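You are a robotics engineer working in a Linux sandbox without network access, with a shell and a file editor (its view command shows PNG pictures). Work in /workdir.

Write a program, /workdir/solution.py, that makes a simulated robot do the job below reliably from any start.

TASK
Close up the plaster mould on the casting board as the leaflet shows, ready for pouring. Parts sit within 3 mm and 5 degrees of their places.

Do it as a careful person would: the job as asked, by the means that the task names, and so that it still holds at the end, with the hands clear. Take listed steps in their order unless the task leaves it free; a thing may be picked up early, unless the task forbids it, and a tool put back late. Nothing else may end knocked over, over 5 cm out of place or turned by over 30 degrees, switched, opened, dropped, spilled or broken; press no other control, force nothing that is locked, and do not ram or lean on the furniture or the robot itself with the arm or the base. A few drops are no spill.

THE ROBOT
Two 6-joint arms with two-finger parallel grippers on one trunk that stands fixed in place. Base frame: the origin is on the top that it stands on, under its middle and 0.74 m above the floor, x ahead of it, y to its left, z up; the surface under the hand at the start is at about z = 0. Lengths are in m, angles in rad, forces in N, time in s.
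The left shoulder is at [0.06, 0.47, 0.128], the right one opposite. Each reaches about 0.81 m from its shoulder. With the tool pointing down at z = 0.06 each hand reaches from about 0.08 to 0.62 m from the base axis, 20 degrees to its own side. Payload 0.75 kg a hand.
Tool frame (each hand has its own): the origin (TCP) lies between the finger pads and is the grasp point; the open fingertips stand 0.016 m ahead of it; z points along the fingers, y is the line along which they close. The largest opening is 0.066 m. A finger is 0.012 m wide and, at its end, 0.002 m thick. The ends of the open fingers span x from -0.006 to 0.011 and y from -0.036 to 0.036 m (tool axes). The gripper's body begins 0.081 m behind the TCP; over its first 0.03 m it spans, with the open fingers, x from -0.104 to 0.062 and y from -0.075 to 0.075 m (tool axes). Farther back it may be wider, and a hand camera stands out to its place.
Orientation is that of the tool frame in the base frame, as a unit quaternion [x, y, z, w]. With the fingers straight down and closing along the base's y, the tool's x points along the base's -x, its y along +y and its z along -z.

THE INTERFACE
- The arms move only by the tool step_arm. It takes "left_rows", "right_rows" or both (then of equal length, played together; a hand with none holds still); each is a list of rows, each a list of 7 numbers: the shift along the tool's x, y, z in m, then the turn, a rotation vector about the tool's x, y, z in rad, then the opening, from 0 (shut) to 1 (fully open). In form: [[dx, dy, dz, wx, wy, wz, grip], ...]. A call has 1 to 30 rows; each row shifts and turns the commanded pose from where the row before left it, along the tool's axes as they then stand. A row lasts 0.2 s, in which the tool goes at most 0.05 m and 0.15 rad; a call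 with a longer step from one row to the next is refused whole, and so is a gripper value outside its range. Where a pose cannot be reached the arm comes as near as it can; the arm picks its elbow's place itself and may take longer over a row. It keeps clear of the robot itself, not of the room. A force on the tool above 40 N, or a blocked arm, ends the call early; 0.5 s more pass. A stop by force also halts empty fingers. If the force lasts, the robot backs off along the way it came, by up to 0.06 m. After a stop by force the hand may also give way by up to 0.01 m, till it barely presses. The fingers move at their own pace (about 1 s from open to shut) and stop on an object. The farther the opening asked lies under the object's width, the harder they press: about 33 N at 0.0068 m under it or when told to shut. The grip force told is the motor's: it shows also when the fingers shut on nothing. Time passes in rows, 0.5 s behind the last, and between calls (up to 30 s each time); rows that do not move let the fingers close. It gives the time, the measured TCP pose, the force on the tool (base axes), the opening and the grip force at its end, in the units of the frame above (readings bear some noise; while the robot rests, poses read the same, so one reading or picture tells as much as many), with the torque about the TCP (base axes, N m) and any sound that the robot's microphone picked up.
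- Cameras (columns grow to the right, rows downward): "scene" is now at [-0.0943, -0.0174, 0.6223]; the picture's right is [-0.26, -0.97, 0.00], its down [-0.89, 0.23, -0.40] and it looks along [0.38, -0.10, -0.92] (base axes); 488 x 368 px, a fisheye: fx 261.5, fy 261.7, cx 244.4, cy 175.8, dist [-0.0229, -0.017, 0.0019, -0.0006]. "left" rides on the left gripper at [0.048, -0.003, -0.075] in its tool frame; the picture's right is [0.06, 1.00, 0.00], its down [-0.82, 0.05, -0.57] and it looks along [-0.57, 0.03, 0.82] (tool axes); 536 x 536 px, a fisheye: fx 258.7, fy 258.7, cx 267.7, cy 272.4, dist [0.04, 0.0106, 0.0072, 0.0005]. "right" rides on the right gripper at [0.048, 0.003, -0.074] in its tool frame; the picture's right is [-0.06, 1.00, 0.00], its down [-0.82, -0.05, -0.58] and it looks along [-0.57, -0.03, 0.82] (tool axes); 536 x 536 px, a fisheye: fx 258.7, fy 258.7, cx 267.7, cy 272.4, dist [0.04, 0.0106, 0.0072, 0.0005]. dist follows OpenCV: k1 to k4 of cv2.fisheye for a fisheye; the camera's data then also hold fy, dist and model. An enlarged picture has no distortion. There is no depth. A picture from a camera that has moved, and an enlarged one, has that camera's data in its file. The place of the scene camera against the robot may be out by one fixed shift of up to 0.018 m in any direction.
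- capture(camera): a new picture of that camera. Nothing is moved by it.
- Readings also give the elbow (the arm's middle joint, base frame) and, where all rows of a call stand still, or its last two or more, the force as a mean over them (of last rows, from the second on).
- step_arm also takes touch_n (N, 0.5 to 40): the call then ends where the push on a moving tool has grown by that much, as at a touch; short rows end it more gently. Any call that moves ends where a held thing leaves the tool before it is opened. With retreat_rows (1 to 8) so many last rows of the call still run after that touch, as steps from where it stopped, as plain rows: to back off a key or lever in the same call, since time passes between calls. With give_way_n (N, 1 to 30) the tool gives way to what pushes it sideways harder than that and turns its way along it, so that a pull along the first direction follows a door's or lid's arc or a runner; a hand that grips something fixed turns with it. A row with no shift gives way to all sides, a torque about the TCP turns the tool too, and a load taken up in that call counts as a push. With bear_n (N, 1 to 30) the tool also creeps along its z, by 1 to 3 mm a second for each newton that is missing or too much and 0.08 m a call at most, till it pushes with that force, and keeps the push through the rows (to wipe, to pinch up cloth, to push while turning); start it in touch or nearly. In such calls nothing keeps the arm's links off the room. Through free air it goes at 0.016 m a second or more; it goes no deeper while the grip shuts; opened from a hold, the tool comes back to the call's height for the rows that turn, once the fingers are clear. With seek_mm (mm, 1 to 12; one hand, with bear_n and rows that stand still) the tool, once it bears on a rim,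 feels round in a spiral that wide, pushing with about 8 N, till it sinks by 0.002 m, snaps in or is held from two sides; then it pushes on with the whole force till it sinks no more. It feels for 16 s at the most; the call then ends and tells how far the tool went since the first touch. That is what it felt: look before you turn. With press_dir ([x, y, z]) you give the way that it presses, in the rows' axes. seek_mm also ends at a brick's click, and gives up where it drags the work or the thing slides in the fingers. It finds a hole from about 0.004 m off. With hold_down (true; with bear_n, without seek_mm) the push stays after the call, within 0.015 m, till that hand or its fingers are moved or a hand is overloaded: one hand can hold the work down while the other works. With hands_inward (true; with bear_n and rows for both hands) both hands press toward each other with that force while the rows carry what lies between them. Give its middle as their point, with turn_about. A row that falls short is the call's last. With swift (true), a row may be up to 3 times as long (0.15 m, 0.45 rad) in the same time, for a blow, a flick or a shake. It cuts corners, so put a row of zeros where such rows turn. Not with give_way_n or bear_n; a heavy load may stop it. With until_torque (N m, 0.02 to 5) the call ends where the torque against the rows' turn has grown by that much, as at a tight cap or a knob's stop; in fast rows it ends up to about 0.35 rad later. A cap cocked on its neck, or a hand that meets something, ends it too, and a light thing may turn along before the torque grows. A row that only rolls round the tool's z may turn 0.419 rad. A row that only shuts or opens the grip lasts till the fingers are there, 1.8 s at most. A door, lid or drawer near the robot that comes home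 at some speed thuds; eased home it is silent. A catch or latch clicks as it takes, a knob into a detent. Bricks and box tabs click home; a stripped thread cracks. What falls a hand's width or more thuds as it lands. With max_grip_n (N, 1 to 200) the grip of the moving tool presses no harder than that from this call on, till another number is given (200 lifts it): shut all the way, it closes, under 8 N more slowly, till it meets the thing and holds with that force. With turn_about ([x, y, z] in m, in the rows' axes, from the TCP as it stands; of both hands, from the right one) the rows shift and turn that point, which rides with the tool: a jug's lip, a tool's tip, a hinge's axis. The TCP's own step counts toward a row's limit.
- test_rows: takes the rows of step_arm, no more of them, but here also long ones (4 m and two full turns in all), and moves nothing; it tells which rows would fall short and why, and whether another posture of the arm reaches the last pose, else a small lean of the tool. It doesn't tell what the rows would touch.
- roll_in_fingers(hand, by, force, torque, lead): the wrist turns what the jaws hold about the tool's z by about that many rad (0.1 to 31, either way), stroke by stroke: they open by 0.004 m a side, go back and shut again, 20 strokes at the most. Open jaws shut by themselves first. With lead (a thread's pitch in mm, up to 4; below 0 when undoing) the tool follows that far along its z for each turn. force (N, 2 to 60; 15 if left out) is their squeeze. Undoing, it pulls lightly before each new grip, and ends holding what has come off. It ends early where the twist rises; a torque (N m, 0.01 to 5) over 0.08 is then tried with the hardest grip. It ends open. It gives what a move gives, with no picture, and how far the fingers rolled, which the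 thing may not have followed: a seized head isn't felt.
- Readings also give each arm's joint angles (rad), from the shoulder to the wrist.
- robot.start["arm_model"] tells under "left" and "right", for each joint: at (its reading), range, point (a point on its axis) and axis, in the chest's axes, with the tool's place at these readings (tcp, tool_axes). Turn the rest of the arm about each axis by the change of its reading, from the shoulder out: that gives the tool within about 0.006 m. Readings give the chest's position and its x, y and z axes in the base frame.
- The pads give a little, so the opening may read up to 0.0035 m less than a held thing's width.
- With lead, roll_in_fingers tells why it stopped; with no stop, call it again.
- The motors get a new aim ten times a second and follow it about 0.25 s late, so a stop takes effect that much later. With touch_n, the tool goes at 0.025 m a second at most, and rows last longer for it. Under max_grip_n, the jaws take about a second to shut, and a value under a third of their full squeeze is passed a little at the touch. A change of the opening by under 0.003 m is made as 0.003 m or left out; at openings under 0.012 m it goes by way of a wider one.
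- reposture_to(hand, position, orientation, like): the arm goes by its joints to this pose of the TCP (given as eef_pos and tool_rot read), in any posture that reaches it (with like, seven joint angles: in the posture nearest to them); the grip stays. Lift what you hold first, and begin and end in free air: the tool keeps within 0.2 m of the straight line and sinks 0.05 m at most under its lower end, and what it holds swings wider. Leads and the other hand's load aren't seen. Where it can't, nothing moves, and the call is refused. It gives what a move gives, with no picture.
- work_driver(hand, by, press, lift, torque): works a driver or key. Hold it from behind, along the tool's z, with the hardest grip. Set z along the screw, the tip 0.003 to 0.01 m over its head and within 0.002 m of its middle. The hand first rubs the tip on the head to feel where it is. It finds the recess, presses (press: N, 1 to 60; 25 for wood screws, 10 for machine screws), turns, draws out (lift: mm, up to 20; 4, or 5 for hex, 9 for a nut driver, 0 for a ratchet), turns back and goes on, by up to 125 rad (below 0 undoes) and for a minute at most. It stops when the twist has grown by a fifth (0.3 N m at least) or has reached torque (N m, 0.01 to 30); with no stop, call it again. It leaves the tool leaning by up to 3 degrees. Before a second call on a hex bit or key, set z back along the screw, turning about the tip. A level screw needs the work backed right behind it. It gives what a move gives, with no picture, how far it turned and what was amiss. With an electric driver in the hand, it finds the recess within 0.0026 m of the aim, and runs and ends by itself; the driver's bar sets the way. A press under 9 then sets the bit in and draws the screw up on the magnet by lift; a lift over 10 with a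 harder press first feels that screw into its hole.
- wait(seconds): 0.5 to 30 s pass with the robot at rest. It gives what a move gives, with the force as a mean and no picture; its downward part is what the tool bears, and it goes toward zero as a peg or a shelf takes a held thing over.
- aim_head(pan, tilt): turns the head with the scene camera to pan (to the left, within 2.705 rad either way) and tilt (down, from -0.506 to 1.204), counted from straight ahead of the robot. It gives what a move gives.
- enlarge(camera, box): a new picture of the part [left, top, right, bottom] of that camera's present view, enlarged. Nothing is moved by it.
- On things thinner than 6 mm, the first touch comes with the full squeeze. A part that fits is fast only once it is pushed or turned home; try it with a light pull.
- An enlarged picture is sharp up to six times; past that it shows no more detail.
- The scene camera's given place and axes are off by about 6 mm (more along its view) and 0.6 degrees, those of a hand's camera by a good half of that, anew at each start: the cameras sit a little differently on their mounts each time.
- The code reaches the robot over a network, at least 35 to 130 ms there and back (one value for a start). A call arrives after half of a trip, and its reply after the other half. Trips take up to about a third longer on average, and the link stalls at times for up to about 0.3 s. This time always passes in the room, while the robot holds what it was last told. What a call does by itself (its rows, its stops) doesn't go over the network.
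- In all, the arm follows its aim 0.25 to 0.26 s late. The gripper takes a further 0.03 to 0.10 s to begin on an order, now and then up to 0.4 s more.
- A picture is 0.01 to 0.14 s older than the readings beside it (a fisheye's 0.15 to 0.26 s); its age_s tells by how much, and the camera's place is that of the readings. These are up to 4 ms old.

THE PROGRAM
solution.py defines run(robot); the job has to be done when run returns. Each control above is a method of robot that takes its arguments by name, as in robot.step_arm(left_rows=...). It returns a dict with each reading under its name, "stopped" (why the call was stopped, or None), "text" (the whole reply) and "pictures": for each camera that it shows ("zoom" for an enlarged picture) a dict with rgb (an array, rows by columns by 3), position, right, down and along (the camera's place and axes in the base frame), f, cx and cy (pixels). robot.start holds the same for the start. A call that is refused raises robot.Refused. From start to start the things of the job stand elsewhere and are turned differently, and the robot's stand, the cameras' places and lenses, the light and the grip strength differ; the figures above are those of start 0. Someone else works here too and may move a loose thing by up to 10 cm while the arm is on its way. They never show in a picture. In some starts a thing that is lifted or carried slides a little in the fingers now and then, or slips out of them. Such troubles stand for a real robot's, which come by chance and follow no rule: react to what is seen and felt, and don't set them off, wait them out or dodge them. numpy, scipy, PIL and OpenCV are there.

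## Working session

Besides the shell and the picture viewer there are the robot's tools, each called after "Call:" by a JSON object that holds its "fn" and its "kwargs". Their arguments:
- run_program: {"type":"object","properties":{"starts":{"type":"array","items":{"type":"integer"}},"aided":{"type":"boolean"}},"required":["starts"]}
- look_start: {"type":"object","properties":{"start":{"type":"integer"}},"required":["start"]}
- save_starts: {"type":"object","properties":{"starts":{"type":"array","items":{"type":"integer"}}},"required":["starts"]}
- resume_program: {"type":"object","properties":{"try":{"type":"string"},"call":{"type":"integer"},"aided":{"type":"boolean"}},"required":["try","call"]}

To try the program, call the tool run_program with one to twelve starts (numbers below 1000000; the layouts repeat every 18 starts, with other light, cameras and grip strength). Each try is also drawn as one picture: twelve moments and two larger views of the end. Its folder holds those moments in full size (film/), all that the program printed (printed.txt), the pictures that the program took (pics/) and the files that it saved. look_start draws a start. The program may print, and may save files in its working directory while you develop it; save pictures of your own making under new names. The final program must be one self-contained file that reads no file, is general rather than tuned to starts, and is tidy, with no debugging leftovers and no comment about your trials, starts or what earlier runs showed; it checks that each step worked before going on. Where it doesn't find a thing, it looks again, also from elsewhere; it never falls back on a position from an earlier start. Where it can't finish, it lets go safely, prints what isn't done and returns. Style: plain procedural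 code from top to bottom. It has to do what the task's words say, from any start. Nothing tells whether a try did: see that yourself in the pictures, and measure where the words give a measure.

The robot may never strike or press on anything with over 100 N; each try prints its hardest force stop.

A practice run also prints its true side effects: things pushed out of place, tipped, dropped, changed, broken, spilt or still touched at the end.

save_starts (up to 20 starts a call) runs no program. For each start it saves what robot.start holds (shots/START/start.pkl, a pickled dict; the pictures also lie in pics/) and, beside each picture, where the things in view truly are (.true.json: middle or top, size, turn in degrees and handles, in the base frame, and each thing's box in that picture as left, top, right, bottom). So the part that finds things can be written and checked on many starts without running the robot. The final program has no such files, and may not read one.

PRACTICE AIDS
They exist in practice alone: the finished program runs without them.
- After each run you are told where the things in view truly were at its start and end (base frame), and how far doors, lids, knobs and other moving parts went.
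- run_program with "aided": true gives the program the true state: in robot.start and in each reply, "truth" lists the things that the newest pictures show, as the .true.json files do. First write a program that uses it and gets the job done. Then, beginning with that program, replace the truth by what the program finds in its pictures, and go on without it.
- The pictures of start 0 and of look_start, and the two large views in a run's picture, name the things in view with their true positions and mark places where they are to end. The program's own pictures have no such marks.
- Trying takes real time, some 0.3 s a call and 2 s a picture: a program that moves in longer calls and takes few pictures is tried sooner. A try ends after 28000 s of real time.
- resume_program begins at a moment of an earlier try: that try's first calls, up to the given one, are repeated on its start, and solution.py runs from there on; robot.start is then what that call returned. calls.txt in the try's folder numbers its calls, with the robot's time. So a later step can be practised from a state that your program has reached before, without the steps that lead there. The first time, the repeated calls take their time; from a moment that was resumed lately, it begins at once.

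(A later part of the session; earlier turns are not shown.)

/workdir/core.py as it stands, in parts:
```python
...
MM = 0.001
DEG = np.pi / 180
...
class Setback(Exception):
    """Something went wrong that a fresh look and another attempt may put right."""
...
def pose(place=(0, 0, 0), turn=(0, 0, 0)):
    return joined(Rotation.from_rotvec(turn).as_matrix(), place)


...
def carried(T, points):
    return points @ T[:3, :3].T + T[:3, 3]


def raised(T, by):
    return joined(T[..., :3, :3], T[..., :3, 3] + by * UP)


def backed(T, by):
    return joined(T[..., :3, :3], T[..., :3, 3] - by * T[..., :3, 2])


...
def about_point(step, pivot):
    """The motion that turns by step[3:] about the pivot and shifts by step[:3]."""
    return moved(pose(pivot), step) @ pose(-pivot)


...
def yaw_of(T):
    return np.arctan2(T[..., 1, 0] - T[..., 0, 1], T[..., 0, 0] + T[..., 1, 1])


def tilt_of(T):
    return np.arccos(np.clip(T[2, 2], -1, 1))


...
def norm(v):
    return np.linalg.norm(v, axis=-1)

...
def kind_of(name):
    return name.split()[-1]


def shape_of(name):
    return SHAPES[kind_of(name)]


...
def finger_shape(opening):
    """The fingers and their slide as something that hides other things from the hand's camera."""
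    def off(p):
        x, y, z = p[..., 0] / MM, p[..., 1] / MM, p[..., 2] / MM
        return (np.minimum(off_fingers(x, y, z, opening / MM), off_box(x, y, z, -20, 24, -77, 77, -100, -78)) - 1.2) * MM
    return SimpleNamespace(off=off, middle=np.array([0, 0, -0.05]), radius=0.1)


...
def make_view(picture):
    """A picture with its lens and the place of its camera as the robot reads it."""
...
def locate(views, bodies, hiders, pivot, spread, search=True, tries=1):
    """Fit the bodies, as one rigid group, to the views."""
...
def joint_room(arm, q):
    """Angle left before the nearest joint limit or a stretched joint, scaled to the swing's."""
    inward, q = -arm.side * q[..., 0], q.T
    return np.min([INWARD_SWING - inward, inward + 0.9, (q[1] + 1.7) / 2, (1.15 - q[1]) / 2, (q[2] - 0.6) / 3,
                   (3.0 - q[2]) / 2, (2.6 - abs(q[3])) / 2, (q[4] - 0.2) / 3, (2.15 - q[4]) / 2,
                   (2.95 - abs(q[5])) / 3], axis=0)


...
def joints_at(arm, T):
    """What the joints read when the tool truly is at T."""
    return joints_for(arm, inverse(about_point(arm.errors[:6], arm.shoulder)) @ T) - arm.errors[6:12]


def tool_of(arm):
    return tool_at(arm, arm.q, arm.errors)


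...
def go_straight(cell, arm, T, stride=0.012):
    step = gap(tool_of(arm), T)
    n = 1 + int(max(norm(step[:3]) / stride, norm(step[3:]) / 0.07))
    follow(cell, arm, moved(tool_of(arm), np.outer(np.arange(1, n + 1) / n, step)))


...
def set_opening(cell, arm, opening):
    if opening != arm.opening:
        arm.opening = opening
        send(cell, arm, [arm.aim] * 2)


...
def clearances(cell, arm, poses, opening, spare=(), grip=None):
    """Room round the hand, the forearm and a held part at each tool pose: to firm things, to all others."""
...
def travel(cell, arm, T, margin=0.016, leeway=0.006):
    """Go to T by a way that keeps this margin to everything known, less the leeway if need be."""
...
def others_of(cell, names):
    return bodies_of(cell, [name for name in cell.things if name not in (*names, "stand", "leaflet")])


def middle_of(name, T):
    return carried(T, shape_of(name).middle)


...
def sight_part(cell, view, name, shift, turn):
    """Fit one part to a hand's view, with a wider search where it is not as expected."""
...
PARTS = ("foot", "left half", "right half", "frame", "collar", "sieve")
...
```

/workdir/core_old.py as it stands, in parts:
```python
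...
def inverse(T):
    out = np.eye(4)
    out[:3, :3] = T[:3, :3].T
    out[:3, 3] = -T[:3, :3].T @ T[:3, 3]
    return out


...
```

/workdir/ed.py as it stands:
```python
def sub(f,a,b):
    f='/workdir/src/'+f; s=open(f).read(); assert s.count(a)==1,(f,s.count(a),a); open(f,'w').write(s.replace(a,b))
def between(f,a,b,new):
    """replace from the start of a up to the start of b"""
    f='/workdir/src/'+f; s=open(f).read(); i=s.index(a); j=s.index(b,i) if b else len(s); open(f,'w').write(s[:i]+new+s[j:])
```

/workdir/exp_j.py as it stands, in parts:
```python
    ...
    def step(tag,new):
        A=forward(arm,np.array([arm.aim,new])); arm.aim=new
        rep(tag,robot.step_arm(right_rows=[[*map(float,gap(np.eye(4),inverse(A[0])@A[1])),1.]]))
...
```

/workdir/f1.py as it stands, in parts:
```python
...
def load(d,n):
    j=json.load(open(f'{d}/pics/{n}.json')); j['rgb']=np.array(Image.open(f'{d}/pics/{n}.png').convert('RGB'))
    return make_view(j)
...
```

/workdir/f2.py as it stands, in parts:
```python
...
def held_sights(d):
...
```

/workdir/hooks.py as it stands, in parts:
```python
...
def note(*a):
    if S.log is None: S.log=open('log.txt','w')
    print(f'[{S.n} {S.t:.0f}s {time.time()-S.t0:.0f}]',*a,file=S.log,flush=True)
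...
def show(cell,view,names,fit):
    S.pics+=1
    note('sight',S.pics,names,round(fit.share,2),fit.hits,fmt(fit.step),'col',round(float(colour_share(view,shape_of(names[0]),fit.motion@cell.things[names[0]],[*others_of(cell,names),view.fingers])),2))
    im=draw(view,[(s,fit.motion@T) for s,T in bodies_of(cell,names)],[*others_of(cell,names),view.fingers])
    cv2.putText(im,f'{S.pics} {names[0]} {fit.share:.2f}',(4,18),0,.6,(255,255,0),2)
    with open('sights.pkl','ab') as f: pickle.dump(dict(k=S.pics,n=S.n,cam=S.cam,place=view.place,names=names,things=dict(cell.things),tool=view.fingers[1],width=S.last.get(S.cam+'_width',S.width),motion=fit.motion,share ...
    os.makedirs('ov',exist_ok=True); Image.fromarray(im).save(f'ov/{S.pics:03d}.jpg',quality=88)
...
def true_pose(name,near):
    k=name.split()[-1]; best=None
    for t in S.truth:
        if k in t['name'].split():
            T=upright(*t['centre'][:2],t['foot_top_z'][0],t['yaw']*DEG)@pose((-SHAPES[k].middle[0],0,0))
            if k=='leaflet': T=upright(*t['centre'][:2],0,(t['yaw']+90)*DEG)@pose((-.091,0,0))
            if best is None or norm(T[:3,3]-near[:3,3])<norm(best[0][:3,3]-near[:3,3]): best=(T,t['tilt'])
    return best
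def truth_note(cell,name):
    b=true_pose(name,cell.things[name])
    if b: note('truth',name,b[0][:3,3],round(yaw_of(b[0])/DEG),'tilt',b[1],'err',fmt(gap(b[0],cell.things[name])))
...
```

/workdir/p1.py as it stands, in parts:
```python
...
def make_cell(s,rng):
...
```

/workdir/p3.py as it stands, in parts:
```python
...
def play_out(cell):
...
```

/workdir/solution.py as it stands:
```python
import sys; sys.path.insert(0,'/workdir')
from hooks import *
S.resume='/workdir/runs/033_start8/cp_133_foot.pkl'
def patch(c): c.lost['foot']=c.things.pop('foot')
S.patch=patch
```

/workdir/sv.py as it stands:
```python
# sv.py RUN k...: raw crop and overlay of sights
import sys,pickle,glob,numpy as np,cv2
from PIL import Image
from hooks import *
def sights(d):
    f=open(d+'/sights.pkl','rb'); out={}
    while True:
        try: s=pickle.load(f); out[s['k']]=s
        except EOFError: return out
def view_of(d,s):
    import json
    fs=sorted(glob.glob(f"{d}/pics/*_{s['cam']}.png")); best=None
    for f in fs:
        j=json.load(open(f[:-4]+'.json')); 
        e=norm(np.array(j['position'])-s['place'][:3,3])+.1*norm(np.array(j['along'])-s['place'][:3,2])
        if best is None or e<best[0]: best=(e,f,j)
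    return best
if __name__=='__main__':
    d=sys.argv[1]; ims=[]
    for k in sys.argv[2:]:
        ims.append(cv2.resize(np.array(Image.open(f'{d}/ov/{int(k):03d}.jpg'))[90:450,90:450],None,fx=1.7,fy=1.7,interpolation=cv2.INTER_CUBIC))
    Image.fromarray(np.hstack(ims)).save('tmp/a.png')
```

```bash
cd /workdir && sed -n '225,236p' runs/034_start8/calls.txt | cut -c1-160; ls runs/034_start8/pics | grep png | sed -n '1,400p' | tr '\n' ' ' | cut -c1-900; cat runs/034_start8/pics/$(ls runs/034_start8/pics | grep json | tail -1); grep -c capture runs/034_start8/calls.txt; grep -c enlarge runs/034_start8/calls.txt;  ls runs/034_start8/pics | grep -c png
```

```text
225 330.5 s step_arm
226 331.3 s step_arm
227 332.1 s step_arm
228 332.9 s step_arm
229 333.7 s step_arm
230 334.8 s wait
231 334.9 s capture
232 336.3 s step_arm
233 337.1 s step_arm
234 337.9 s step_arm
235 338.7 s step_arm
236 339.5 s step_arm
160_zoom.png 162_scene.png 163_zoom.png 164_zoom.png 168_left.png 174_left.png 183_left.png 195_left.png 198_left.png 204_left.png 224_left.png 227_scene.png 231_left.png 239_left.png 252_left.png 259_left.png 266_left.png 297_left.png 305_left.png 308_scene.png 311_left.png 317_left.png 327_left.png 340_left.png 343_left.png 350_left.png 376_left.png 386_left.png 391_scene.png 396_right.png 405_right.png 417_right.png 422_right.png 430_right.png 453_right.png 460_right.png 470_right.png 489_scene.png 492_right.png 495_scene.png 496_zoom.png 499_right.png 508_right.png 519_right.png 523_right.png 530_right.png 557_right.png 568_right.png 571_scene.png 575_right.png 584_right.png 595_right.png 598_right.png 614_scene.png 618_right.png 626_right.png 637_right.png 642_right.png 648_right.png 683_right.png 686_scene.png 690_left.png 700_left.png 711_left.png 717_left.png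 723_left.png 740_lef
{"position": [0.1405, -0.0043, 0.2732], "right": [-0.561, 0.8277, 0.004], "down": [0.7957, 0.5379, 0.2783], "along": [0.2282, 0.1593, -0.9605], "f": 258.7, "cx": 267.7, "cy": 272.4, "fy": 258.7, "dist": [0.04, 0.0106, 0.0072, 0.0005], "model": "fisheye", "age_s": 0.168}102
19
75
```

```bash
cd /workdir && cat > f3.py <<'EOF'
# dataset of held-part sightings
import json
from f2 import *
def pic_map(d):
    calls=[int(l.split()[0]) for l in open(d+'/calls.txt') if l.split() and l.split()[-1] in('capture','enlarge')]
    pics=sorted(glob.glob(d+'/pics/*.png'),key=lambda f:int(os.path.basename(f).split('_')[0]))
    return dict(zip(calls[::-1],pics[::-1]))
def load_view(f,s):
    j=json.load(open(f[:-4]+'.json')); j['rgb']=np.array(Image.open(f).convert('RGB'))
    v=make_view(j); v.place=s['place']; v.table=s['table']; return v
if __name__=='__main__':
  data=[]
  for d in sorted(sum([glob.glob(f'runs/{a}_*') for a in sys.argv[1:]],[])):
    if not os.path.exists(d+'/sights.pkl'): continue
    ss=sights(d); pm=pic_map(d)
    for k,w,chi,first in held_sights(d):
        s=ss[k]
        if not s['truth'] or s['n'] not in pm or not pm[s['n']].endswith(s['cam']+'.png'): continue
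        name=s['names'][0]; S.truth=s['truth']; b=true_pose(name,s['things'][name])
        if not b or norm((b[0]-s['things'][name])[:2,3])>.06: continue
        s.update(d=d,w=w,chi=chi,first=first,file=pm[s['n']],true=b); data.append(s)
  print(len(data)); pickle.dump(data,open('tmp/held.pkl','wb'))
EOF
python3 f3.py 026 027 028 029 030 031 032 033 034
cat > f4.py <<'EOF'
import sys
from f3 import *
data=pickle.load(open('tmp/held.pkl','rb'))
PINCH=np.array([2.5,0,6])*MM
def in_tool(s,spread,tries=2):
    v=load_view(s['file'],s); name=s['names'][0]; back=inverse(s['tool'])
    cell=SimpleNamespace(things=s['things'])
    hiders=[(sh,back@T) for sh,T in (*others_of(cell,[name]),(finger_shape(s['w']),s['tool']))]
    v.place=back@v.place; grip=back@s['things'][name]
    fit=locate([v],[(shape_of(name),grip)],hiders,PINCH,spread,tries=tries)
    return fit,s['tool']@fit.motion@grip
if __name__=='__main__':
  for s in data:
    name=s['names'][0]; T=s['motion']@s['things'][name]
    if abs(s['true'][1]-tilt_of(T)/DEG)>2.2 or s['chi']>150 and not s['first']:
        fit,T2=in_tool(s,np.r_[3*MM,.7*MM,3*MM,.7*DEG,6*DEG,.7*DEG])
        print(s['d'][5:],s['k'],name,int(s['first']),'true',s['true'][1],'old %.1f %.2f'%(tilt_of(T)/DEG,s['share']),'new %.1f %.2f'%(tilt_of(T2)/DEG,fit.share),fmt(fit.step))
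EOF
python3 f4.py
```

```text
615
027_start3 8 right half 0 true 12 old 12.2 0.98 new 12.3 0.98 [  0.7  -0.2   0.5  -1.  -12.1  -0.1]
029_start15 88 collar 0 true 3 old 0.7 0.75 new 3.4 0.83 [-2.3  0.   3.1  0.2  3.2  0.1]
029_start15 94 collar 0 true 3 old 0.5 0.82 new 1.4 0.84 [ 0.1  0.   0.1 -0.1 -1.6 -0.1]
029_start17 33 left half 0 true 8 old 6.9 0.97 new 6.9 0.97 [-0.2  0.1  1.3  0.8 -6.6 -1.3]
030_start2 51 right half 1 true 0 old 2.5 0.66 new 3.1 0.59 [ 2.3  1.2  1.3 -0.5 -3.   0.7]
031_start1 25 foot 0 true 2 old 0.9 0.75 new 3.5 0.89 [ 2.7 -0.2  3.4  0.1 -3.2 -0.1]
031_start1 104 collar 1 true 12 old 0.8 0.41 new 2.5 0.45 [-1.1 -0.5  3.7  0.2 -2.   0.1]
031_start1 106 collar 0 true 9 old 0.8 0.63 new 1.8 0.60 [ 0.  -0.4  0.3 -0.   1.3 -0. ]
031_start3 90 frame 0 true 0 old 0.3 0.98 new 0.3 0.98 [-0.3 -0.  -2.  -0.1 -0.1  0. ]
031_start6 22 foot 0 true 3 old 0.2 0.88 new 1.3 0.88 [ 0.   0.1  2.5 -0.  -1.4  0. ]
031_start6 24 foot 0 true 3 old 0.5 0.86 new 1.7 0.85 [-0.  -0.   0.3  0.  -1.4  0. ]
033_start11 65 right half 0 true 2 old 1.6 0.91 new 0.8 0.89 [-4.   0.7  8.4  0.3  0.3  0.6]
033_start7 77 right half 0 true 4 old 3.5 0.99 new 2.9 0.69 [-0.  -0.1  3.1  0.8 -3.3 -0.1]
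033_start9 26 foot 0 true 1 old 0.3 0.95 new 0.8 0.95 [ 1.9 -0.2  1.6  0.1 -1.  -0. ]
033_start9 96 frame 0 true 5 old 5.0 0.99 new 5.0 0.99 [ 0.1 -0.   0.3  0.3 -4.6 -0. ]
034_start8 15 left half 0 true 6 old 5.0 0.94 new 6.0 1.00 [-0.5 -0.3  2.  -0.1  6.1 -0.4]
034_start8 18 left half 0 true 4 old 1.2 0.92 new 1.1 0.93 [-0.1 -0.1 -0.1  0.1  1.1  0.1]
034_start8 21 left half 0 true 6 old 0.4 0.88 new 0.4 0.87 [-0.  -0.1 -0.   0.2  0.6  0.1]
034_start8 48 right half 0 true 7 old 3.2 0.88 new 7.0 0.94 [-0.7  0.2  2.3  0.6  6.9 -0.8]
034_start8 52 right half 0 true 4 old 1.3 0.90 new 4.2 0.95 [ 0.6 -0.2  1.7  0.2  3.9  0.6]
034_start8 56 right half 0 true 5 old 5.4 0.92 new 5.4 0.92 [ 0.4 -0.1  1.4  0.2  5.3  0.2]
```

```bash
cd /workdir && cat > f5.py <<'EOF'
from f4 import *
from multiprocessing import Pool
SP=dict(slip=np.r_[3*MM,.7*MM,3*MM,.7*DEG,5*DEG,.7*DEG],slip3=np.r_[2*MM,.7*MM,2*MM,.5*DEG,2.5*DEG,.5*DEG],loose=np.r_[[3*MM]*3,[3*DEG]*3])
def job(i):
    s=data[i]; out={}
    for k,sp in SP.items():
        fit,T=in_tool(s,sp); out[k]=(fit.share,T,fit.step@fit.known@fit.step,fit.hits)
    out['old']=(s['share'],s['motion']@s['things'][s['names'][0]],s['chi'],0)
    return out
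if __name__=='__main__':
    cv2.setNumThreads(1)
    with Pool(2) as p: res=p.map(job,range(len(data)))
    pickle.dump(res,open('tmp/held_res.pkl','wb'))
EOF
time OMP_NUM_THREADS=1 python3 f5.py
```

```text
real	4m28.663s
user	8m22.006s
sys	0m4.575s
```

```bash
cd /workdir && cat > f6.py <<'EOF'
from f4 import *
res=pickle.load(open('tmp/held_res.pkl','rb'))
def pick(r,s,mode):
    if mode in r: f=r[mode]
    else:
        f=r[mode.split('+')[0]]
        if f[0]<.9 and r['loose'][0]>f[0]+.04: f=r['loose']
    return f[1] if f[2]>9 else s['things'][s['names'][0]]
for kind in ('foot','half','frame','collar','sieve'):
  for mode in ('old','slip','slip3','loose','slip+','slip3+'):
    E=[]
    for s,r in zip(data,res):
        name=s['names'][0]
        if kind_of(name)!=kind or s['true'][1]>30: continue
        T=pick(r,s,mode); B=s['things']['board'][:3,3]-[.14,0 if 'start12' not in s['d'] else -.05,0]
        c=middle_of(name,T)-B; S.truth=s['truth']
        tc=min((np.array(t['centre']) for t in s['truth'] if kind in t['name'].split()),key=lambda p:norm(p-c))
        E.append([abs(s['true'][1]-tilt_of(T)/DEG),norm((c-tc)[:2])/MM,abs((c-tc)[2])/MM])
    E=np.array(E); print(kind,mode,len(E),'rms',np.sqrt((E**2).mean(0)).round(2),'tilt>2:',(E[:,0]>2).sum(),'xy>3',(E[:,1]>3).sum())
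EOF
python3 f6.py
```

```text
foot old 90 rms [0.72 1.47 0.5 ] tilt>2: 3 xy>3 7
foot slip 90 rms [1.02 1.48 0.63] tilt>2: 5 xy>3 7
foot slip3 90 rms [0.7  1.47 0.52] tilt>2: 3 xy>3 7
foot loose 90 rms [0.75 1.47 0.5 ] tilt>2: 2 xy>3 7
foot slip+ 90 rms [1.01 1.48 0.63] tilt>2: 5 xy>3 7
foot slip3+ 90 rms [0.71 1.47 0.52] tilt>2: 3 xy>3 7
half old 227 rms [0.73 1.7  1.42] tilt>2: 5 xy>3 15
half slip 227 rms [0.63 1.66 1.49] tilt>2: 3 xy>3 12
half slip3 227 rms [0.79 1.72 1.63] tilt>2: 6 xy>3 14
half loose 227 rms [0.73 1.69 1.38] tilt>2: 5 xy>3 15
half slip+ 227 rms [0.64 1.66 1.5 ] tilt>2: 3 xy>3 12
half slip3+ 227 rms [0.73 1.72 1.58] tilt>2: 5 xy>3 15
frame old 135 rms [0.4  1.64 0.61] tilt>2: 0 xy>3 10
frame slip 135 rms [0.4  1.65 0.6 ] tilt>2: 0 xy>3 9
frame slip3 135 rms [0.41 1.65 0.6 ] tilt>2: 0 xy>3 10
frame loose 135 rms [0.4  1.64 0.6 ] tilt>2: 0 xy>3 10
frame slip+ 135 rms [0.4  1.65 0.6 ] tilt>2: 0 xy>3 9
frame slip3+ 135 rms [0.41 1.65 0.6 ] tilt>2: 0 xy>3 10
collar old 81 rms [1.64 1.63 0.84] tilt>2: 4 xy>3 7
collar slip 81 rms [1.44 1.62 0.7 ] tilt>2: 3 xy>3 7
collar slip3 81 rms [1.53 1.63 0.94] tilt>2: 3 xy>3 7
collar loose 81 rms [0.48 1.59 0.42] tilt>2: 0 xy>3 6
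collar slip+ 81 rms [0.53 1.59 0.42] tilt>2: 1 xy>3 6
collar slip3+ 81 rms [0.52 1.59 0.42] tilt>2: 1 xy>3 6
sieve old 76 rms [0.48 1.81 0.5 ] tilt>2: 0 xy>3 8
sieve slip 76 rms [0.38 1.81 0.49] tilt>2: 0 xy>3 8
sieve slip3 76 rms [0.44 1.81 0.5 ] tilt>2: 0 xy>3 8
sieve loose 76 rms [0.38 1.81 0.49] tilt>2: 0 xy>3 8
sieve slip+ 76 rms [0.38 1.81 0.49] tilt>2: 0 xy>3 8
sieve slip3+ 76 rms [0.44 1.81 0.5 ] tilt>2: 0 xy>3 8
```

```bash
cd /workdir && python3 - <<'EOF'
from ed import *
between('70_handle.py','def sight_load','def sight_mould','''def sight_slide(cell, arm, view):
    """Fit the held part to the hand's view, allowing only for what it can do between the pads."""
    tool, shape = view.fingers[1], shape_of(arm.held)
    from_tool = SimpleNamespace(**{**vars(view), "place": inverse(tool) @ view.place})
    hiders = [(other, inverse(tool) @ T) for other, T in (*others_of(cell, [arm.held]), view.fingers)]
    spread = np.r_[np.array([3, 0.7, 3]) * MM, np.array([0.7, 3 if shape.round else 5, 0.7]) * DEG]
    fit = locate([from_tool], [(shape, arm.grip)], hiders, np.array([2.5, 0, 6]) * MM, spread, tries=2)
    fit.motion = tool @ fit.motion @ inverse(tool)
    show(cell, view, [arm.held], fit)  #DEV
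    return fit


def sight_load(cell, arm, view):
    """See how the part sits in the fingers now; tells whether it was made out."""
    fit = sight_slide(cell, arm, view)
    if fit.share < 0.9:
        free = sight_part(cell, view, arm.held, 3 * MM, 3 * DEG)
        fit = free if free.share > fit.share + 0.04 else fit
    note("chi", round(fit.step @ fit.known @ fit.step, 1))  #DEV
    if fit.share > 0.45 and fit.step @ fit.known @ fit.step > 9:
        cell.things[arm.held] = fit.motion @ cell.things[arm.held]
        arm.grip = inverse(tool_of(arm)) @ cell.things[arm.held]
    truth_note(cell, arm.held)  #DEV
    return fit.share > 0.45


''')
EOF
./build.sh; for s in 7 11; do echo == $s; grep -B45 -m1 "does not sit right" runs/033_start$s/log.txt | grep -vE "inspect|\['(board|foot)" | cut -c1-130 | sed -E 's/ +/ /g' | tail -22; done
```

```text
== 7
[283 361s 161] ease 1 1 [ 0.4 27.1 1. -0.2 0.4 -0.1] 0.0 [-2.1, 7.2, -2.8]
[284 362s 162] ease 1 0 [-0.4 24.8 0.9 -0.1 0.5 -0.1] 0.0 [-1.2, 6.0, -2.7]
[285 363s 162] ease 1 0 [-0.9 22. 1.3 -0.2 0.2 -0.2] 0.0 [-2.1, 7.1, -2.4]
[286 363s 163] ease 1 0 [ 0.2 19.3 1. -0.3 0.2 -0.2] 0.0 [-1.8, 7.6, -2.9]
[287 364s 163] ease 1 0 [-0. 16.6 0.6 -0.2 0.2 -0.2] 0.0 [-2.2, 7.0, -3.0]
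[288 365s 163] ease 1 0 [ 0. 13.6 0.7 -0.2 0.2 -0.2] 0.0 [-2.1, 6.9, -2.1]
[289 366s 164] ease 1 0 [ 0.2 11.4 0.3 -0.2 0.3 -0.3] 0.0 [-1.5, 7.3, -2.5]
[290 366s 164] ease 1 0 [ 0.2 9.5 0.4 -0.2 0.3 -0.3] 0.0 [-2.6, 7.1, -2.6]
[291 367s 165] ease 1 0 [-0.4 6.3 1. -0.2 0.3 -0.3] 0.0 [-2.6, 7.6, -2.6]
[292 368s 165] ease 1 0 [ 0.1 4.6 -0.3 -0. 0.3 -0.3] 0.0 [-2.7, 7.7, -2.6]
[293 369s 165] ease 1 0 [ 0.2 2. -0.1 -0.1 0.3 -0.2] 0.0 [-1.2, 7.3, -2.0]
[294 370s 166] ease 1 0 [ 0.1 -0.2 -0.3 -0.1 0.3 -0.3] 0.0 [-2.2, 7.9, -2.7]
[296 371s 167] sight 45 ['left half'] 0.92 194 [-0.1 -0. 0.1 0. 0.2 0.1] col 0.76
[296 371s 167] chi 1.0
[296 371s 167] truth left half [0.141 0.001 0.014] 90 tilt 0 err [ 4.1 -0.3 -0.4 -0.2 0.2 -0.1]
[296 371s 168] HOME [ 0.3 0.4 0.4 -0.1 0.2 -0.3]
[297 372s 168] relaxed [ 0.2 -0.5 1.5 -0. 0. -0. ]
[302 379s 171] sight 50 ['left half'] 0.92 262 [-0.5 3.2 -3. 0.2 -0.3 -0.5] col 0.98
[302 379s 171] placed left half [-0.4 2.9 12. -0.1 -0.1 89.1]
[302 379s 171] truth left half [0.1396 0.003 0.012 ] 89 tilt 0 err [ 5.1 0.5 0. 0. -0.1 0.3]
[302 379s 171] sits left half 2.9 0.0 0.9
[302 379s 171] SETBACK the left half does not sit right
== 11
[461 588s 263] ease 1 0 [ -0.2 -13.8 1.4 0.2 0.4 0.6] 0.0 [-2.4, -6.7, -2.4]
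[462 589s 264] ease 1 0 [ -0.2 -12.1 0.8 0.2 0.4 0.6] 0.8 [-1.9, -7.3, -2.7]
[463 590s 264] ease 1 0 [-0.3 -9.2 -0.1 0.2 0.4 0.6] 0.4 [-2.6, -7.3, -2.8]
[464 591s 264] ease 1 0 [-0.3 -7.2 0.5 0.1 0.4 0.7] 0.2 [-2.5, -7.2, -3.0]
[465 592s 264] ease 1 0 [-0.4 -4.1 0.5 0.2 0.4 0.6] 0.1 [-2.0, -7.8, -2.4]
[466 592s 265] ease 1 0 [-0.5 -1. 0.3 0.1 0.5 0.7] 0.0 [-2.1, -7.7, -1.9]
[467 593s 265] ease 1 0 [-0.3 -0.2 -0.1 0.1 0.5 0.7] 0.0 [-3.5, -8.1, -3.4]
[469 594s 266] sight 79 ['right half'] 0.96 248 [-0. -0.3 -0.1 -0.5 -0. 0.2] col 0.79
[469 594s 266] chi 10.3
[469 594s 266] truth right half [ 0.1406 -0.002 0.013 ] -89 tilt 0 err [ 8.6 -3.2 0.7 -0.5 0.4 -0.4]
[469 594s 267] sight 82 ['left half'] 0.97 106 [ 0. -0.3 0.3 -0.2 0.2 0. ] col 0.7
[469 594s 267] HOME [-0.3 -1.6 -0.3 -0.4 0.5 0.8]
[471 596s 268] ease 1 1 [ 0.5 -2.2 0. 0. -0.2 -0.6] 0.0 [-2.2, -7.6, -2.2]
[472 597s 268] ease 1 0 [ 0.6 -1.1 0.3 -0.1 -0.2 -0.5] 0.0 [-2.2, -7.2, -3.0]
[473 598s 268] ease 1 0 [ 0.3 -0. 0.4 -0.1 -0.2 -0.5] 0.0 [-2.5, -9.1, -2.0]
[474 599s 269] relaxed [0. 0. 0. 0. 0. 0.]
[479 605s 271] sight 85 ['left half'] 0.96 196 [ 0.2 -0.4 0.2 -0.6 -0.3 -0.6] col 0.8
[479 605s 271] sight 86 ['right half'] 0.85 296 [ 1.7 -0.1 -1.3 -0.2 -0.6 -0.1] col 0.88
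[479 605s 271] placed right half [ 2.3 0.1 13. 0.5 -1. -90.5]
[479 605s 271] truth right half [0.141 0. 0.012] 90 tilt 0 err [ 10.9 -3.8 1. -1.5 0.5 179.1]
[479 605s 271] sits right half 2.3 1.0 1.1
[479 605s 271] SETBACK the right half does not sit right
```

```bash
cd /workdir && cat p3.py; grep -h "not where it was" runs/*/printed.txt | sort | uniq -c; grep -h "Setback" runs/02[5-9]*/printed.txt | sed -E 's/(left|right) half/half/' | sort | uniq -c | sort -rn
```

```text
from p1 import *
def play_out(cell):
    out=[]
    for _ in range(14):
        if len(cell.seated)==6: break
        t=time.time()
        try: m,seat=next_move(cell)
        except Setback as e: out.append('FAIL '+str(e)); break
        lean=np.arccos(-m.hold[2,2])/DEG
        out.append(f"{m.name.replace(' half','')}{'' if seat else '>ASIDE'}:{m.arm.name[0]}{m.merit:.1f}/{lean:.0f}/{m.opening*1000:.0f}"+(f'[{time.time()-t:.0f}s]' if time.time()-t>3 else ''))
        cell.things[m.name]=m.place
        if seat: cell.seated.append(m.name)
    return out
if __name__=='__main__':
    rng=np.random.default_rng(int(sys.argv[1]))
    for s in (range(18) if len(sys.argv)<3 else map(int,sys.argv[2:])): print(s,*play_out(make_cell(s,rng)),flush=True)
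      1 Setback: the collar is not where it was.
      1 Setback: the foot is not where it was.
      2 Setback: the frame is not where it was.
      5 Setback: the left half is not where it was.
      1 Setback: the right half is not where it was.
      1 Setback: the sieve is not where it was.
      1 the right half is not where it was
      3 Setback: the half does not sit right.
      3 Setback: the collar does not sit right.
      2 Setback: the half is not where it was.
      2 Setback: the frame is not where it was.
      1 Setback: the sieve is not where it was.
      1 Setback: the right arm was stopped: stopped in row 4 (right hand): the held thing left the tool; the commanded pose is now the measured one.
      1 Setback: the right arm was stopped: stopped in row 3 (right hand): the held thing left the tool; the commanded pose is now the measured one.
      1 Setback: the right arm was stopped: stopped in row 10 (right hand): the held thing left the tool; the commanded pose is now the measured one.
      1 Setback: the right arm was stopped: out of reach.
      1 Setback: the left arm was stopped: stopped in row 1 (left hand): the held thing left the tool; the commanded pose is now the measured one.
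      1 Setback: the left arm was stopped: out of reach.
      1 Setback: the foot is not where it was.
      1 Setback: the collar is not where it was.
```

```bash
cd /workdir && cat p1.py; cat > p5.py <<'EOF'
# offline planner with one part moved by up to 10 cm
from p3 import *
rng=np.random.default_rng(int(sys.argv[1]))
for trial in range(int(sys.argv[2])):
    s=int(rng.integers(18)); cell=make_cell(s,rng); name=PARTS[rng.integers(6)]
    for _ in range(100):
        a=rng.uniform(0,6.28); r=rng.uniform(.04,.1); T=cell.things[name]
        T2=about_point(np.r_[r*np.cos(a),r*np.sin(a),0,0,0,rng.uniform(-.3,.3)],T[:3,3])@T
        pts=carried(T2,shape_of(name).skin)
        if min(shape_of(o).off(carried(inverse(B),pts)).min() for o,B in cell.things.items() if o!=name)>.012 and pts[:,0].min()>-.06: break
    else: continue
    cell.things[name]=T2
    out=play_out(cell)
    print(s,name,middle_of(name,T2)[:2].round(3),round(yaw_of(T2)/DEG),'FAIL' in out[-1],len(out),*([o for o in out if name.replace(' half','') in o or 'FAIL' in o]),flush=True)
EOF
(OMP_NUM_THREADS=1 timeout 550 python3 p5.py 1 200 > tmp/p5a.txt 2>&1 &) ; OMP_NUM_THREADS=1 timeout 550 python3 p5.py 2 200 > tmp/p5b.txt 2>&1; cat tmp/p5?.txt | wc -l; cat tmp/p5?.txt | grep -v False
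```

```text
from hooks import *
import json,glob,sys,time
core.note=lambda *a:None
def make_cell(s,rng):
    st=pickle.load(open(f'shots/{s}/start.pkl','rb'))
    cell=SimpleNamespace(robot=None,things={"stand":np.eye(4),"board":upright(.14,0)},seated=[],mishaps=[],lost={},arms=[make_arm(st,"left",1),make_arm(st,"right",-1)])
    for a in cell.arms:
        a.errors=rng.normal(size=18)*np.r_[[3*MM]*2,MM,[.1*DEG]*3,[.3*DEG]*3,[2*DEG]*3,[0]*6]; a.q=joints_at(a,parking_place(a))
    cell.things['leaflet']=upright(.42,0,0,0)@pose((-.091,0,0))
    hs=[]
    for t in json.load(open(f'shots/{s}/pics/000_scene.true.json'))['things']:
        k=[k for k in SHAPES if k in t['name'].split()][0]
        T=upright(*t['centre'][:2],0,t['yaw']*DEG)@pose((-SHAPES[k].middle[0],0,0))
        if k=='leaflet': T=upright(*t['centre'][:2],0,(t['yaw']+90)*DEG)@pose((-.091,0,0))
        if k=='half': hs.append(T)
        else: cell.things[k]=T
    cell.things.update(zip(('left half','right half'),sorted(hs,key=lambda T:-T[1,3])))
    return cell
if __name__=='__main__':
    rng=np.random.default_rng(0)
    for k in range(12):
        cell=make_cell(1,rng)
        for n in PARTS[:4]: cell.things[n]=seats_for(cell,n)[0]; cell.seated.append(n)
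        m=direct_move(cell,'collar'); here=merits(cell,cell.arms[0],'collar',cell.things['collar'][None])
        print(round(m.merit,2),np.isfinite(here).sum(),here.max().round(2),fmt(gap(pose(turn=(np.pi,0,0)),m.hold)))
264
17 foot [-0.036  0.168] -77 True 2 FAIL the foot is out of reach
0 collar [-0.023  0.121] -180 True 6 FAIL the collar is out of reach
5 collar [-0.028  0.302] -79 True 6 FAIL the collar is out of reach
1 collar [-0.009  0.328] -48 True 6 FAIL the collar is out of reach
9 foot [-0.023  0.127] 179 True 1 FAIL the foot is out of reach
6 left half [0.068 0.291] -1 True 2 FAIL the left half is out of reach
1 foot [-0.01   0.099] -8 True 1 FAIL the foot is out of reach
0 collar [-0.031  0.134] -171 True 6 FAIL the collar is out of reach
0 collar [-0.025  0.113] -163 True 6 FAIL the collar is out of reach
```

```bash
cd /workdir && python3 - <<'EOF'
import glob,re,json,numpy as np,pickle
from sv import *
for d in sorted(glob.glob('runs/0[23]*')):
    if not os.path.exists(d+'/sights.pkl') or 'not where it was' not in open(d+'/log.txt').read(): continue
    ss=sights(d)
    for l in open(d+'/log.txt'):
        m=re.match(r"\[(\d+) .*SETBACK the (.*) is not where it was",l)
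        if not m: continue
        n=int(m[1]); now=[s for s in ss.values() if s['n']==n]
        if not now or not now[0]['truth']: continue
        s=now[0]; name=m[2]; B=s['things']['board'][:3,3]-[.14,0,0]
        was=middle_of(name,s['things'][name])-B
        c=[t for t in s['truth'] if kind_of(name) in t['name'].split()]
        if c:
            t=min(c,key=lambda t:norm(np.array(t['centre'])-was))
            print(d,name,was[:2].round(3),t['centre'],round(norm(np.array(t['centre'])-was),3),'yaw',round(yaw_of(s['things'][name])/DEG),t['yaw'])
P=[]
for s in range(18):
    for t in json.load(open(f'shots/{s}/pics/000_scene.true.json'))['things']:
        if 'leaflet' not in t['name'] and 'beaker' not in t['name']: P.append((t['centre'][0],t['centre'][1],t['name'].split()[-1],s))
print(sorted(P)[:12])
EOF
```

```text
runs/025_start10 collar [0.14 0.  ] [0.14, 0.0, 0.097] 0.001 yaw -1 -129.0
runs/025_start11 frame [ 0.096 -0.233] [0.093, -0.232, 0.007] 0.013 yaw 24 -155.0
runs/025_start6 frame [ 0.131 -0.292] [0.169, -0.23, 0.007] 0.073 yaw 152 -28.0
runs/025_start8 left half [0.313 0.412] [0.267, 0.447, 0.039] 0.058 yaw -7 2.0
runs/029_start14 foot [0.087 0.169] [0.177, 0.175, 0.011] 0.091 yaw 0 -44.0
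runs/029_start16 sieve [0.318 0.331] [0.32, 0.431, 0.017] 0.1 yaw 0 88.0
runs/029_start17 left half [0.13  0.179] [0.151, 0.224, 0.039] 0.05 yaw -84 -82.0
runs/031_start1 left half [0.159 0.276] [0.079, 0.236, 0.039] 0.089 yaw 47 54.0
runs/031_start5 left half [0.264 0.272] [0.303, 0.232, 0.039] 0.056 yaw 79 76.0
runs/033_start11 left half [0.309 0.285] [0.283, 0.347, 0.039] 0.067 yaw 72 65.0
runs/034_start8 right half [ 0.216 -0.173] [0.156, -0.199, 0.039] 0.065 yaw 0 4.0
[(0.0, -0.136, 'frame', 8), (0.003, 0.121, 'half', 12), (0.004, 0.121, 'piece', 8), (0.004, 0.128, 'piece', 17), (0.005, 0.136, 'piece', 16), (0.013, 0.167, 'collar', 0), (0.013, 0.264, 'sieve', 3), (0.015, -0.193, 'frame', 16), (0.018, 0.151, 'collar', 13), (0.022, -0.269, 'frame', 12), (0.026, 0.107, 'piece', 9), (0.033, 0.19, 'piece', 5)]
```

```bash
cd /workdir && cat > tipper.py <<'EOF'
# practice only: lets a lifted part fall tipped over, to exercise the recovery
from hooks import *
import core
D=SimpleNamespace(todo=None,count=2,parts=PARTS,lo=55,hi=85)
_take=core.take
def take(cell,move):
    _take(cell,move); arm=move.arm
    if D.todo is None:
        D.rng=np.random.default_rng(int(abs(arm.aim).sum()*1e5)); D.todo=list(D.rng.choice(D.parts,D.count,replace=False)); note('DROPPLAN',D.todo)
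    if arm.held in D.todo:
        name=arm.held; D.todo.remove(name); rng=D.rng
        for _ in range(3000):
            a=rng.uniform(0,6.28); t=rng.uniform(D.lo,D.hi)*DEG; mid=middle_of(name,cell.things[name])
            T=about_point(np.r_[*rng.normal(size=2)*.03,rng.uniform(0,.05),t*np.cos(a),t*np.sin(a),0],mid)@tool_of(arm)
            if tilt_of(T@pose(turn=(np.pi,0,0)))>75*DEG or joint_room(arm,joints_at(arm,T))<.06: continue
            if np.minimum(*clearances(cell,arm,T[None],.06,grip=arm.grip))[0]<.012: continue
            try: travel(cell,arm,T); break
            except Setback as e:
                if 'no clear way' not in str(e): raise
        note('DROP',name,middle_of(name,cell.things[name]),round(tilt_of(cell.things[name])/DEG))
        cell.robot.step_arm(**{arm.name+'_rows':[[0]*6+[min(1,(arm.width+.03)/.066)]]*6})
        arm.opening=min(.066,arm.width+.03); held,grip=arm.held,arm.grip; last=cell.things[name]; arm.held=arm.grip=None
        go_straight(cell,arm,raised(backed(tool_of(arm),.04),.03)); set_opening(cell,arm,0)
        arm.held,arm.grip=held,grip
        raise Setback('emulated slip')
core.take=take
EOF
printf "import sys; sys.path.insert(0,'/workdir')\nfrom tipper import *\n" > main_tip.py; cp main_tip.py solution.py
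```

```text
(no output)
```

Call:
{"fn": "run_program", "kwargs": {"starts": [1,5,6,14], "aided": true}}

```text
start 1: the program ran to its end; ended at 889 s after 660 calls; force stops 0; side effects: none; picture: runs/035_start1/film.png
truly, at the start (base frame, m): plaster foot piece middle [0.05, 0.153, 0.011], turned -12.0 degrees; mould half middle [0.231, -0.241, 0.039], turned 61.0 degrees; mould half middle [0.18, 0.331, 0.039], turned 32.0 degrees; red keeper frame middle [0.045, -0.306, 0.007], turned 170.0 degrees; pouring collar middle [0.055, 0.339, 0.013], turned -64.0 degrees; green cup sieve middle [0.162, 0.162, 0.017], turned 33.0 degrees; plaster mould leaflet middle [0.382, 0.079, 0.133], turned -89.0 degrees; slip-cast beaker middle [0.52, 0.49, 0.048], turned -90.0 degrees
truly, at the end (base frame, m): plaster foot piece middle [0.14, 0.0, 0.023], turned -12.0 degrees; mould half middle [0.141, -0.02, 0.051], turned -90.0 degrees; mould half middle [0.141, 0.022, 0.051], turned 90.0 degrees; red keeper frame middle [0.14, 0.001, 0.059], turned 90.0 degrees; pouring collar middle [0.141, 0.0, 0.097], turned -55.0 degrees; green cup sieve middle [0.141, -0.001, 0.119], turned 41.0 degrees; slip-cast beaker middle [0.52, 0.49, 0.048], turned -90.0 degrees; plaster mould leaflet middle [0.382, 0.079, 0.133], turned -89.0 degrees
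Setback: the right arm was stopped: stopped in row 10 (right hand): the held thing left the tool; the commanded pose is now the measured one.
The right half is not in the fingers.
Setback: emulated slip.
The frame is not in the fingers.
Setback: the frame does not lie as it seemed to.
Setback: emulated slip.
The collar is not in the fingers.
Setback: the collar does not sit right.
The mould is closed up.

start 5: the program ran to its end; ended at 757 s after 608 calls; force stops 0; side effects: none; picture: runs/035_start5/film.png
truly, at the start (base frame, m): plaster foot piece middle [0.033, 0.19, 0.011], turned -9.0 degrees; mould half middle [0.216, -0.142, 0.039], turned -64.0 degrees; mould half middle [0.278, 0.366, 0.039], turned 64.0 degrees; red keeper frame middle [0.058, -0.264, 0.007], turned 110.0 degrees; pouring collar middle [0.071, 0.307, 0.013], turned -72.0 degrees; green cup sieve middle [0.181, 0.318, 0.017], turned -103.0 degrees; slip-cast beaker middle [0.52, 0.49, 0.048], turned -90.0 degrees
truly, at the end (base frame, m): mould half middle [0.14, -0.02, 0.051], turned -90.0 degrees; mould half middle [0.14, 0.022, 0.051], turned 90.0 degrees; red keeper frame middle [0.141, 0.0, 0.059], turned 90.0 degrees; pouring collar middle [0.14, 0.0, 0.097], turned -6.0 degrees; green cup sieve middle [0.14, 0.0, 0.119], turned -24.0 degrees; slip-cast beaker middle [0.52, 0.49, 0.048], turned -90.0 degrees
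Setback: emulated slip.
The collar is not in the fingers.
Setback: emulated slip.
The sieve is not in the fingers.
The mould is closed up.

start 6: the program ran to its end; ended at 792 s after 620 calls; force stops 0; side effects: none; picture: runs/035_start6/film.png
truly, at the start (base frame, m): plaster foot piece middle [0.261, 0.097, 0.011], turned 90.0 degrees; mould half middle [0.266, -0.166, 0.039], turned -6.0 degrees; mould half middle [0.114, 0.278, 0.039], turned -10.0 degrees; red keeper frame middle [0.13, -0.293, 0.007], turned -28.0 degrees; pouring collar middle [0.08, 0.175, 0.013], turned 111.0 degrees; green cup sieve middle [0.366, 0.311, 0.017], turned -110.0 degrees; slip-cast beaker middle [0.52, 0.49, 0.048], turned -90.0 degrees; plaster mould leaflet middle [0.429, -0.058, 0.133], turned -85.0 degrees
truly, at the end (base frame, m): mould half middle [0.14, -0.021, 0.051], turned -90.0 degrees; mould half middle [0.141, 0.021, 0.051], turned 90.0 degrees; red keeper frame middle [0.141, 0.001, 0.059], turned -90.0 degrees; pouring collar middle [0.141, 0.0, 0.097], turned 111.0 degrees; green cup sieve middle [0.141, 0.0, 0.119], turned -109.0 degrees; slip-cast beaker middle [0.52, 0.49, 0.048], turned -90.0 degrees
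Setback: emulated slip.
The right half is not in the fingers.
Setback: emulated slip.
The frame is not in the fingers.
The mould is closed up.

start 14: the program ran to its end; ended at 826 s after 668 calls; force stops 0; side effects: none; picture: runs/035_start14/film.png
truly, at the start (base frame, m): plaster foot piece middle [0.086, 0.169, 0.011], turned -46.0 degrees; mould half middle [0.213, -0.264, 0.039], turned -11.0 degrees; mould half middle [0.189, 0.172, 0.039], turned -110.0 degrees; red keeper frame middle [0.073, -0.237, 0.007], turned 73.0 degrees; pouring collar middle [0.197, 0.44, 0.013], turned 109.0 degrees; green cup sieve middle [0.127, 0.29, 0.017], turned -9.0 degrees; slip-cast beaker middle [0.52, 0.49, 0.048], turned -90.0 degrees; plaster mould leaflet middle [0.432, 0.08, 0.133], turned -104.0 degrees
truly, at the end (base frame, m): mould half middle [0.14, -0.022, 0.051], turned -90.0 degrees; mould half middle [0.139, 0.02, 0.051], turned 90.0 degrees; red keeper frame middle [0.139, -0.001, 0.059], turned 90.0 degrees; pouring collar middle [0.139, -0.001, 0.097], turned 105.0 degrees; green cup sieve middle [0.14, -0.001, 0.119], turned 6.0 degrees; slip-cast beaker middle [0.52, 0.49, 0.048], turned -90.0 degrees; plaster mould leaflet middle [0.432, 0.08, 0.133], turned -104.0 degrees
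Setback: emulated slip.
The frame is not in the fingers.
Setback: emulated slip.
The collar is not in the fingers.
The mould is closed up.
```

```bash
cd /workdir && for d in runs/035_*; do echo == $d; grep -E "DROP |FALLEN|PLAN.*False|SETBACK" -A1 $d/log.txt | grep -E "DROP |FALLEN [a-z ]*[0-9]|truth|PLAN.*False|SETBACK" | grep -v "at rest" | cut -c1-150 | sed -E 's/ +/ /g'; done
```

```text
== runs/035_start1
[153 226s 109] FALLEN left half 0.98 (array([0.2474, 0.3772, 0.0362]), array([ 0., -0., 1.]))
[153 226s 109] truth left half [0.2336 0.3633 0. ] 34 tilt 0 err [-5.3 0.5 0.3 -0. -0.1 -0.6]
[251 338s 151] SETBACK the right arm was stopped: stopped in row 10 (right hand): the held thing left the tool; the commanded pose is now the measured
[256 348s 156] FALLEN right half 0.9 (array([ 0.2237, -0.2376, 0.0357]), array([ 0., -0., 1.]))
[256 348s 156] truth right half [ 0.2139 -0.2526 0. ] 44 tilt 0 err [-6.9 1.7 0.1 0. -0.1 0.1]
[328 441s 194] PLAN frame False right 5.38 [ -6.4 -49.6 18. 0. -28. -0. ] [ 0.1 -0.27] [0. 0. 1.]
[353 474s 205] DROP frame [ 0.112 -0.2471 0.0776] 61
[356 480s 206] SETBACK emulated slip
[360 486s 213] FALLEN frame 0.71 (array([ 0.1132, -0.2043, 0.0582]), array([-0.32, 0.9 , 0.31]))
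[360 486s 213] truth frame [ 0.122 -0.205 0. ] 172 tilt 90 err [-10.5 9.8 63.2 3.3 -97.6 132. ]
[360 486s 214] PLAN frame False right 5.0 [ 41.6 34.4 18. -22. -22. -88. ] [ 0.22 -0.21] [0. 0. 1.]
[364 498s 217] SETBACK the frame does not lie as it seemed to
[367 505s 220] PLAN frame False right 4.97 [ 7.4 49.6 17.1 -57.1 -0. -170.7] [ 0.13 -0.21] [0. 0. 1.]
[483 644s 276] PLAN collar False left 3.39 [ -6.3 -23.7 28.5 36.4 -9.8 146.1] [0.1 0.3] [0. 0. 1.]
[511 683s 290] DROP collar [0.1313 0.3277 0.0664] 74
[514 689s 291] SETBACK emulated slip
[519 697s 294] FALLEN collar 0.91 (array([0.1228, 0.3 , 0.0122]), array([0., 0., 1.]))
[519 697s 294] truth collar [0.127 0.298 0. ] -83 tilt 0 err [-4.5 1.6 0.1 -0. -0. 83. ]
[591 788s 339] SETBACK the collar does not sit right
[597 799s 350] FALLEN collar 0.84 (array([0.1346, 0.0021, 0.0963]), array([ 0., -0., 1.]))
[597 799s 350] truth collar [0.141 0. 0.084] -54 tilt 0 err [-6.8 2.1 0.2 -0. -0. 69.1]
== runs/035_start14
[100 156s 87] PLAN left half False left 5.88 [ 29.5 2.5 76. 0. -0. -90. ] [0.229 0.24 ] [0. 0. 1.]
[363 456s 204] PLAN frame False right 5.33 [ 41.6 -33.2 18.6 14.1 -14.1 89.2] [ 0.19 -0.21] [0. 0. 1.]
[391 492s 216] DROP frame [ 0.0647 -0.1819 0.0798] 62
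[394 498s 217] SETBACK emulated slip
[398 505s 219] FALLEN frame 0.92 (array([ 0.0722, -0.1591, 0.0037]), array([ 0., -0., 1.]))
[398 505s 219] truth frame [ 0.071 -0.176 0. ] 69 tilt 0 err [ 0.2 17.9 0.4 0. -0. -0.1]
[398 505s 220] PLAN frame False right 5.31 [-41.6 -33.2 18.6 14.1 -14.1 89.2] [ 0.19 -0.21] [0. 0. 1.]
[544 671s 281] DROP collar [0.2275 0.4568 0.0533] 65
[547 677s 283] SETBACK emulated slip
[552 685s 286] FALLEN collar 0.95 (array([0.2174, 0.4363, 0.0144]), array([0., 0., 1.]))
[552 685s 286] truth collar [0.216 0.419 0. ] 106 tilt 0 err [ 2.2 18.4 -0.2 0.1 0. -106. ]
== runs/035_start5
[315 397s 179] PLAN frame False right 5.84 [ -0.4 -49.6 20.2 -28.2 0. 177.8] [ 0.1 -0.27] [0. 0. 1.]
[460 565s 241] DROP collar [0.1111 0.2614 0.0692] 55
[463 572s 242] SETBACK emulated slip
[468 578s 245] FALLEN collar 0.87 (array([0.13 , 0.2417, 0.0118]), array([0., 0., 1.]))
[468 578s 245] truth collar [0.139 0.236 0. ] -82 tilt 0 err [-9.3 5.3 -0.3 -0. -0. 82. ]
[545 676s 284] DROP sieve [0.1869 0.3422 0.0918] 62
[548 682s 286] SETBACK emulated slip
[552 688s 288] FALLEN sieve 0.99 (array([0.1924, 0.2911, 0.0159]), array([-0., -0., 1.]))
[552 688s 289] truth sieve [0.202 0.284 0. ] -117 tilt 0 err [-10. 6.7 -0.3 -0. 0. 117. ]
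== runs/035_start6
[150 218s 107] PLAN left half False left 7.32 [ 29.5 3.7 76.3 -6.3 -6.3 -89.8] [0.1535 0.28 ] [0. 0. 1.]
[302 403s 176] DROP right half [ 0.2254 -0.0708 0.0915] 78
[305 409s 178] SETBACK emulated slip
[309 416s 192] FALLEN right half 0.92 (array([ 0.2483, -0.055 , 0.0395]), array([-0.06, -0.12, 0.99]))
[309 416s 192] truth right half [ 0.2405 -0.0483 0. ] -63 tilt 8 err [-11.5 12.3 10.1 0.1 7.9 0.8]
[433 568s 250] DROP frame [ 0.0783 -0.3061 0.0838] 61
[436 574s 252] SETBACK emulated slip
[441 582s 258] FALLEN frame 0.94 (array([ 0.0694, -0.2924, 0.0261]), array([-0.15, 0.25, 0.96]))
[441 582s 259] truth frame [ 0.073 -0.304 -0.004] -30 tilt 17 err [ -3.8 10. 24.2 -0.2 26.3 177.4]
```

```bash
cd /workdir && sed -i 's/>75\*DEG/>100*DEG/; s/rng.uniform(0,.05)/rng.uniform(0,.08)/; s/range(3000)/range(8000)/' tipper.py && cp main_tip.py solution.py && echo "D.lo,D.hi,D.count=88,125,3; D.parts=[p for p in PARTS if p!='frame']" >> solution.py
```

```text
(no output)
```

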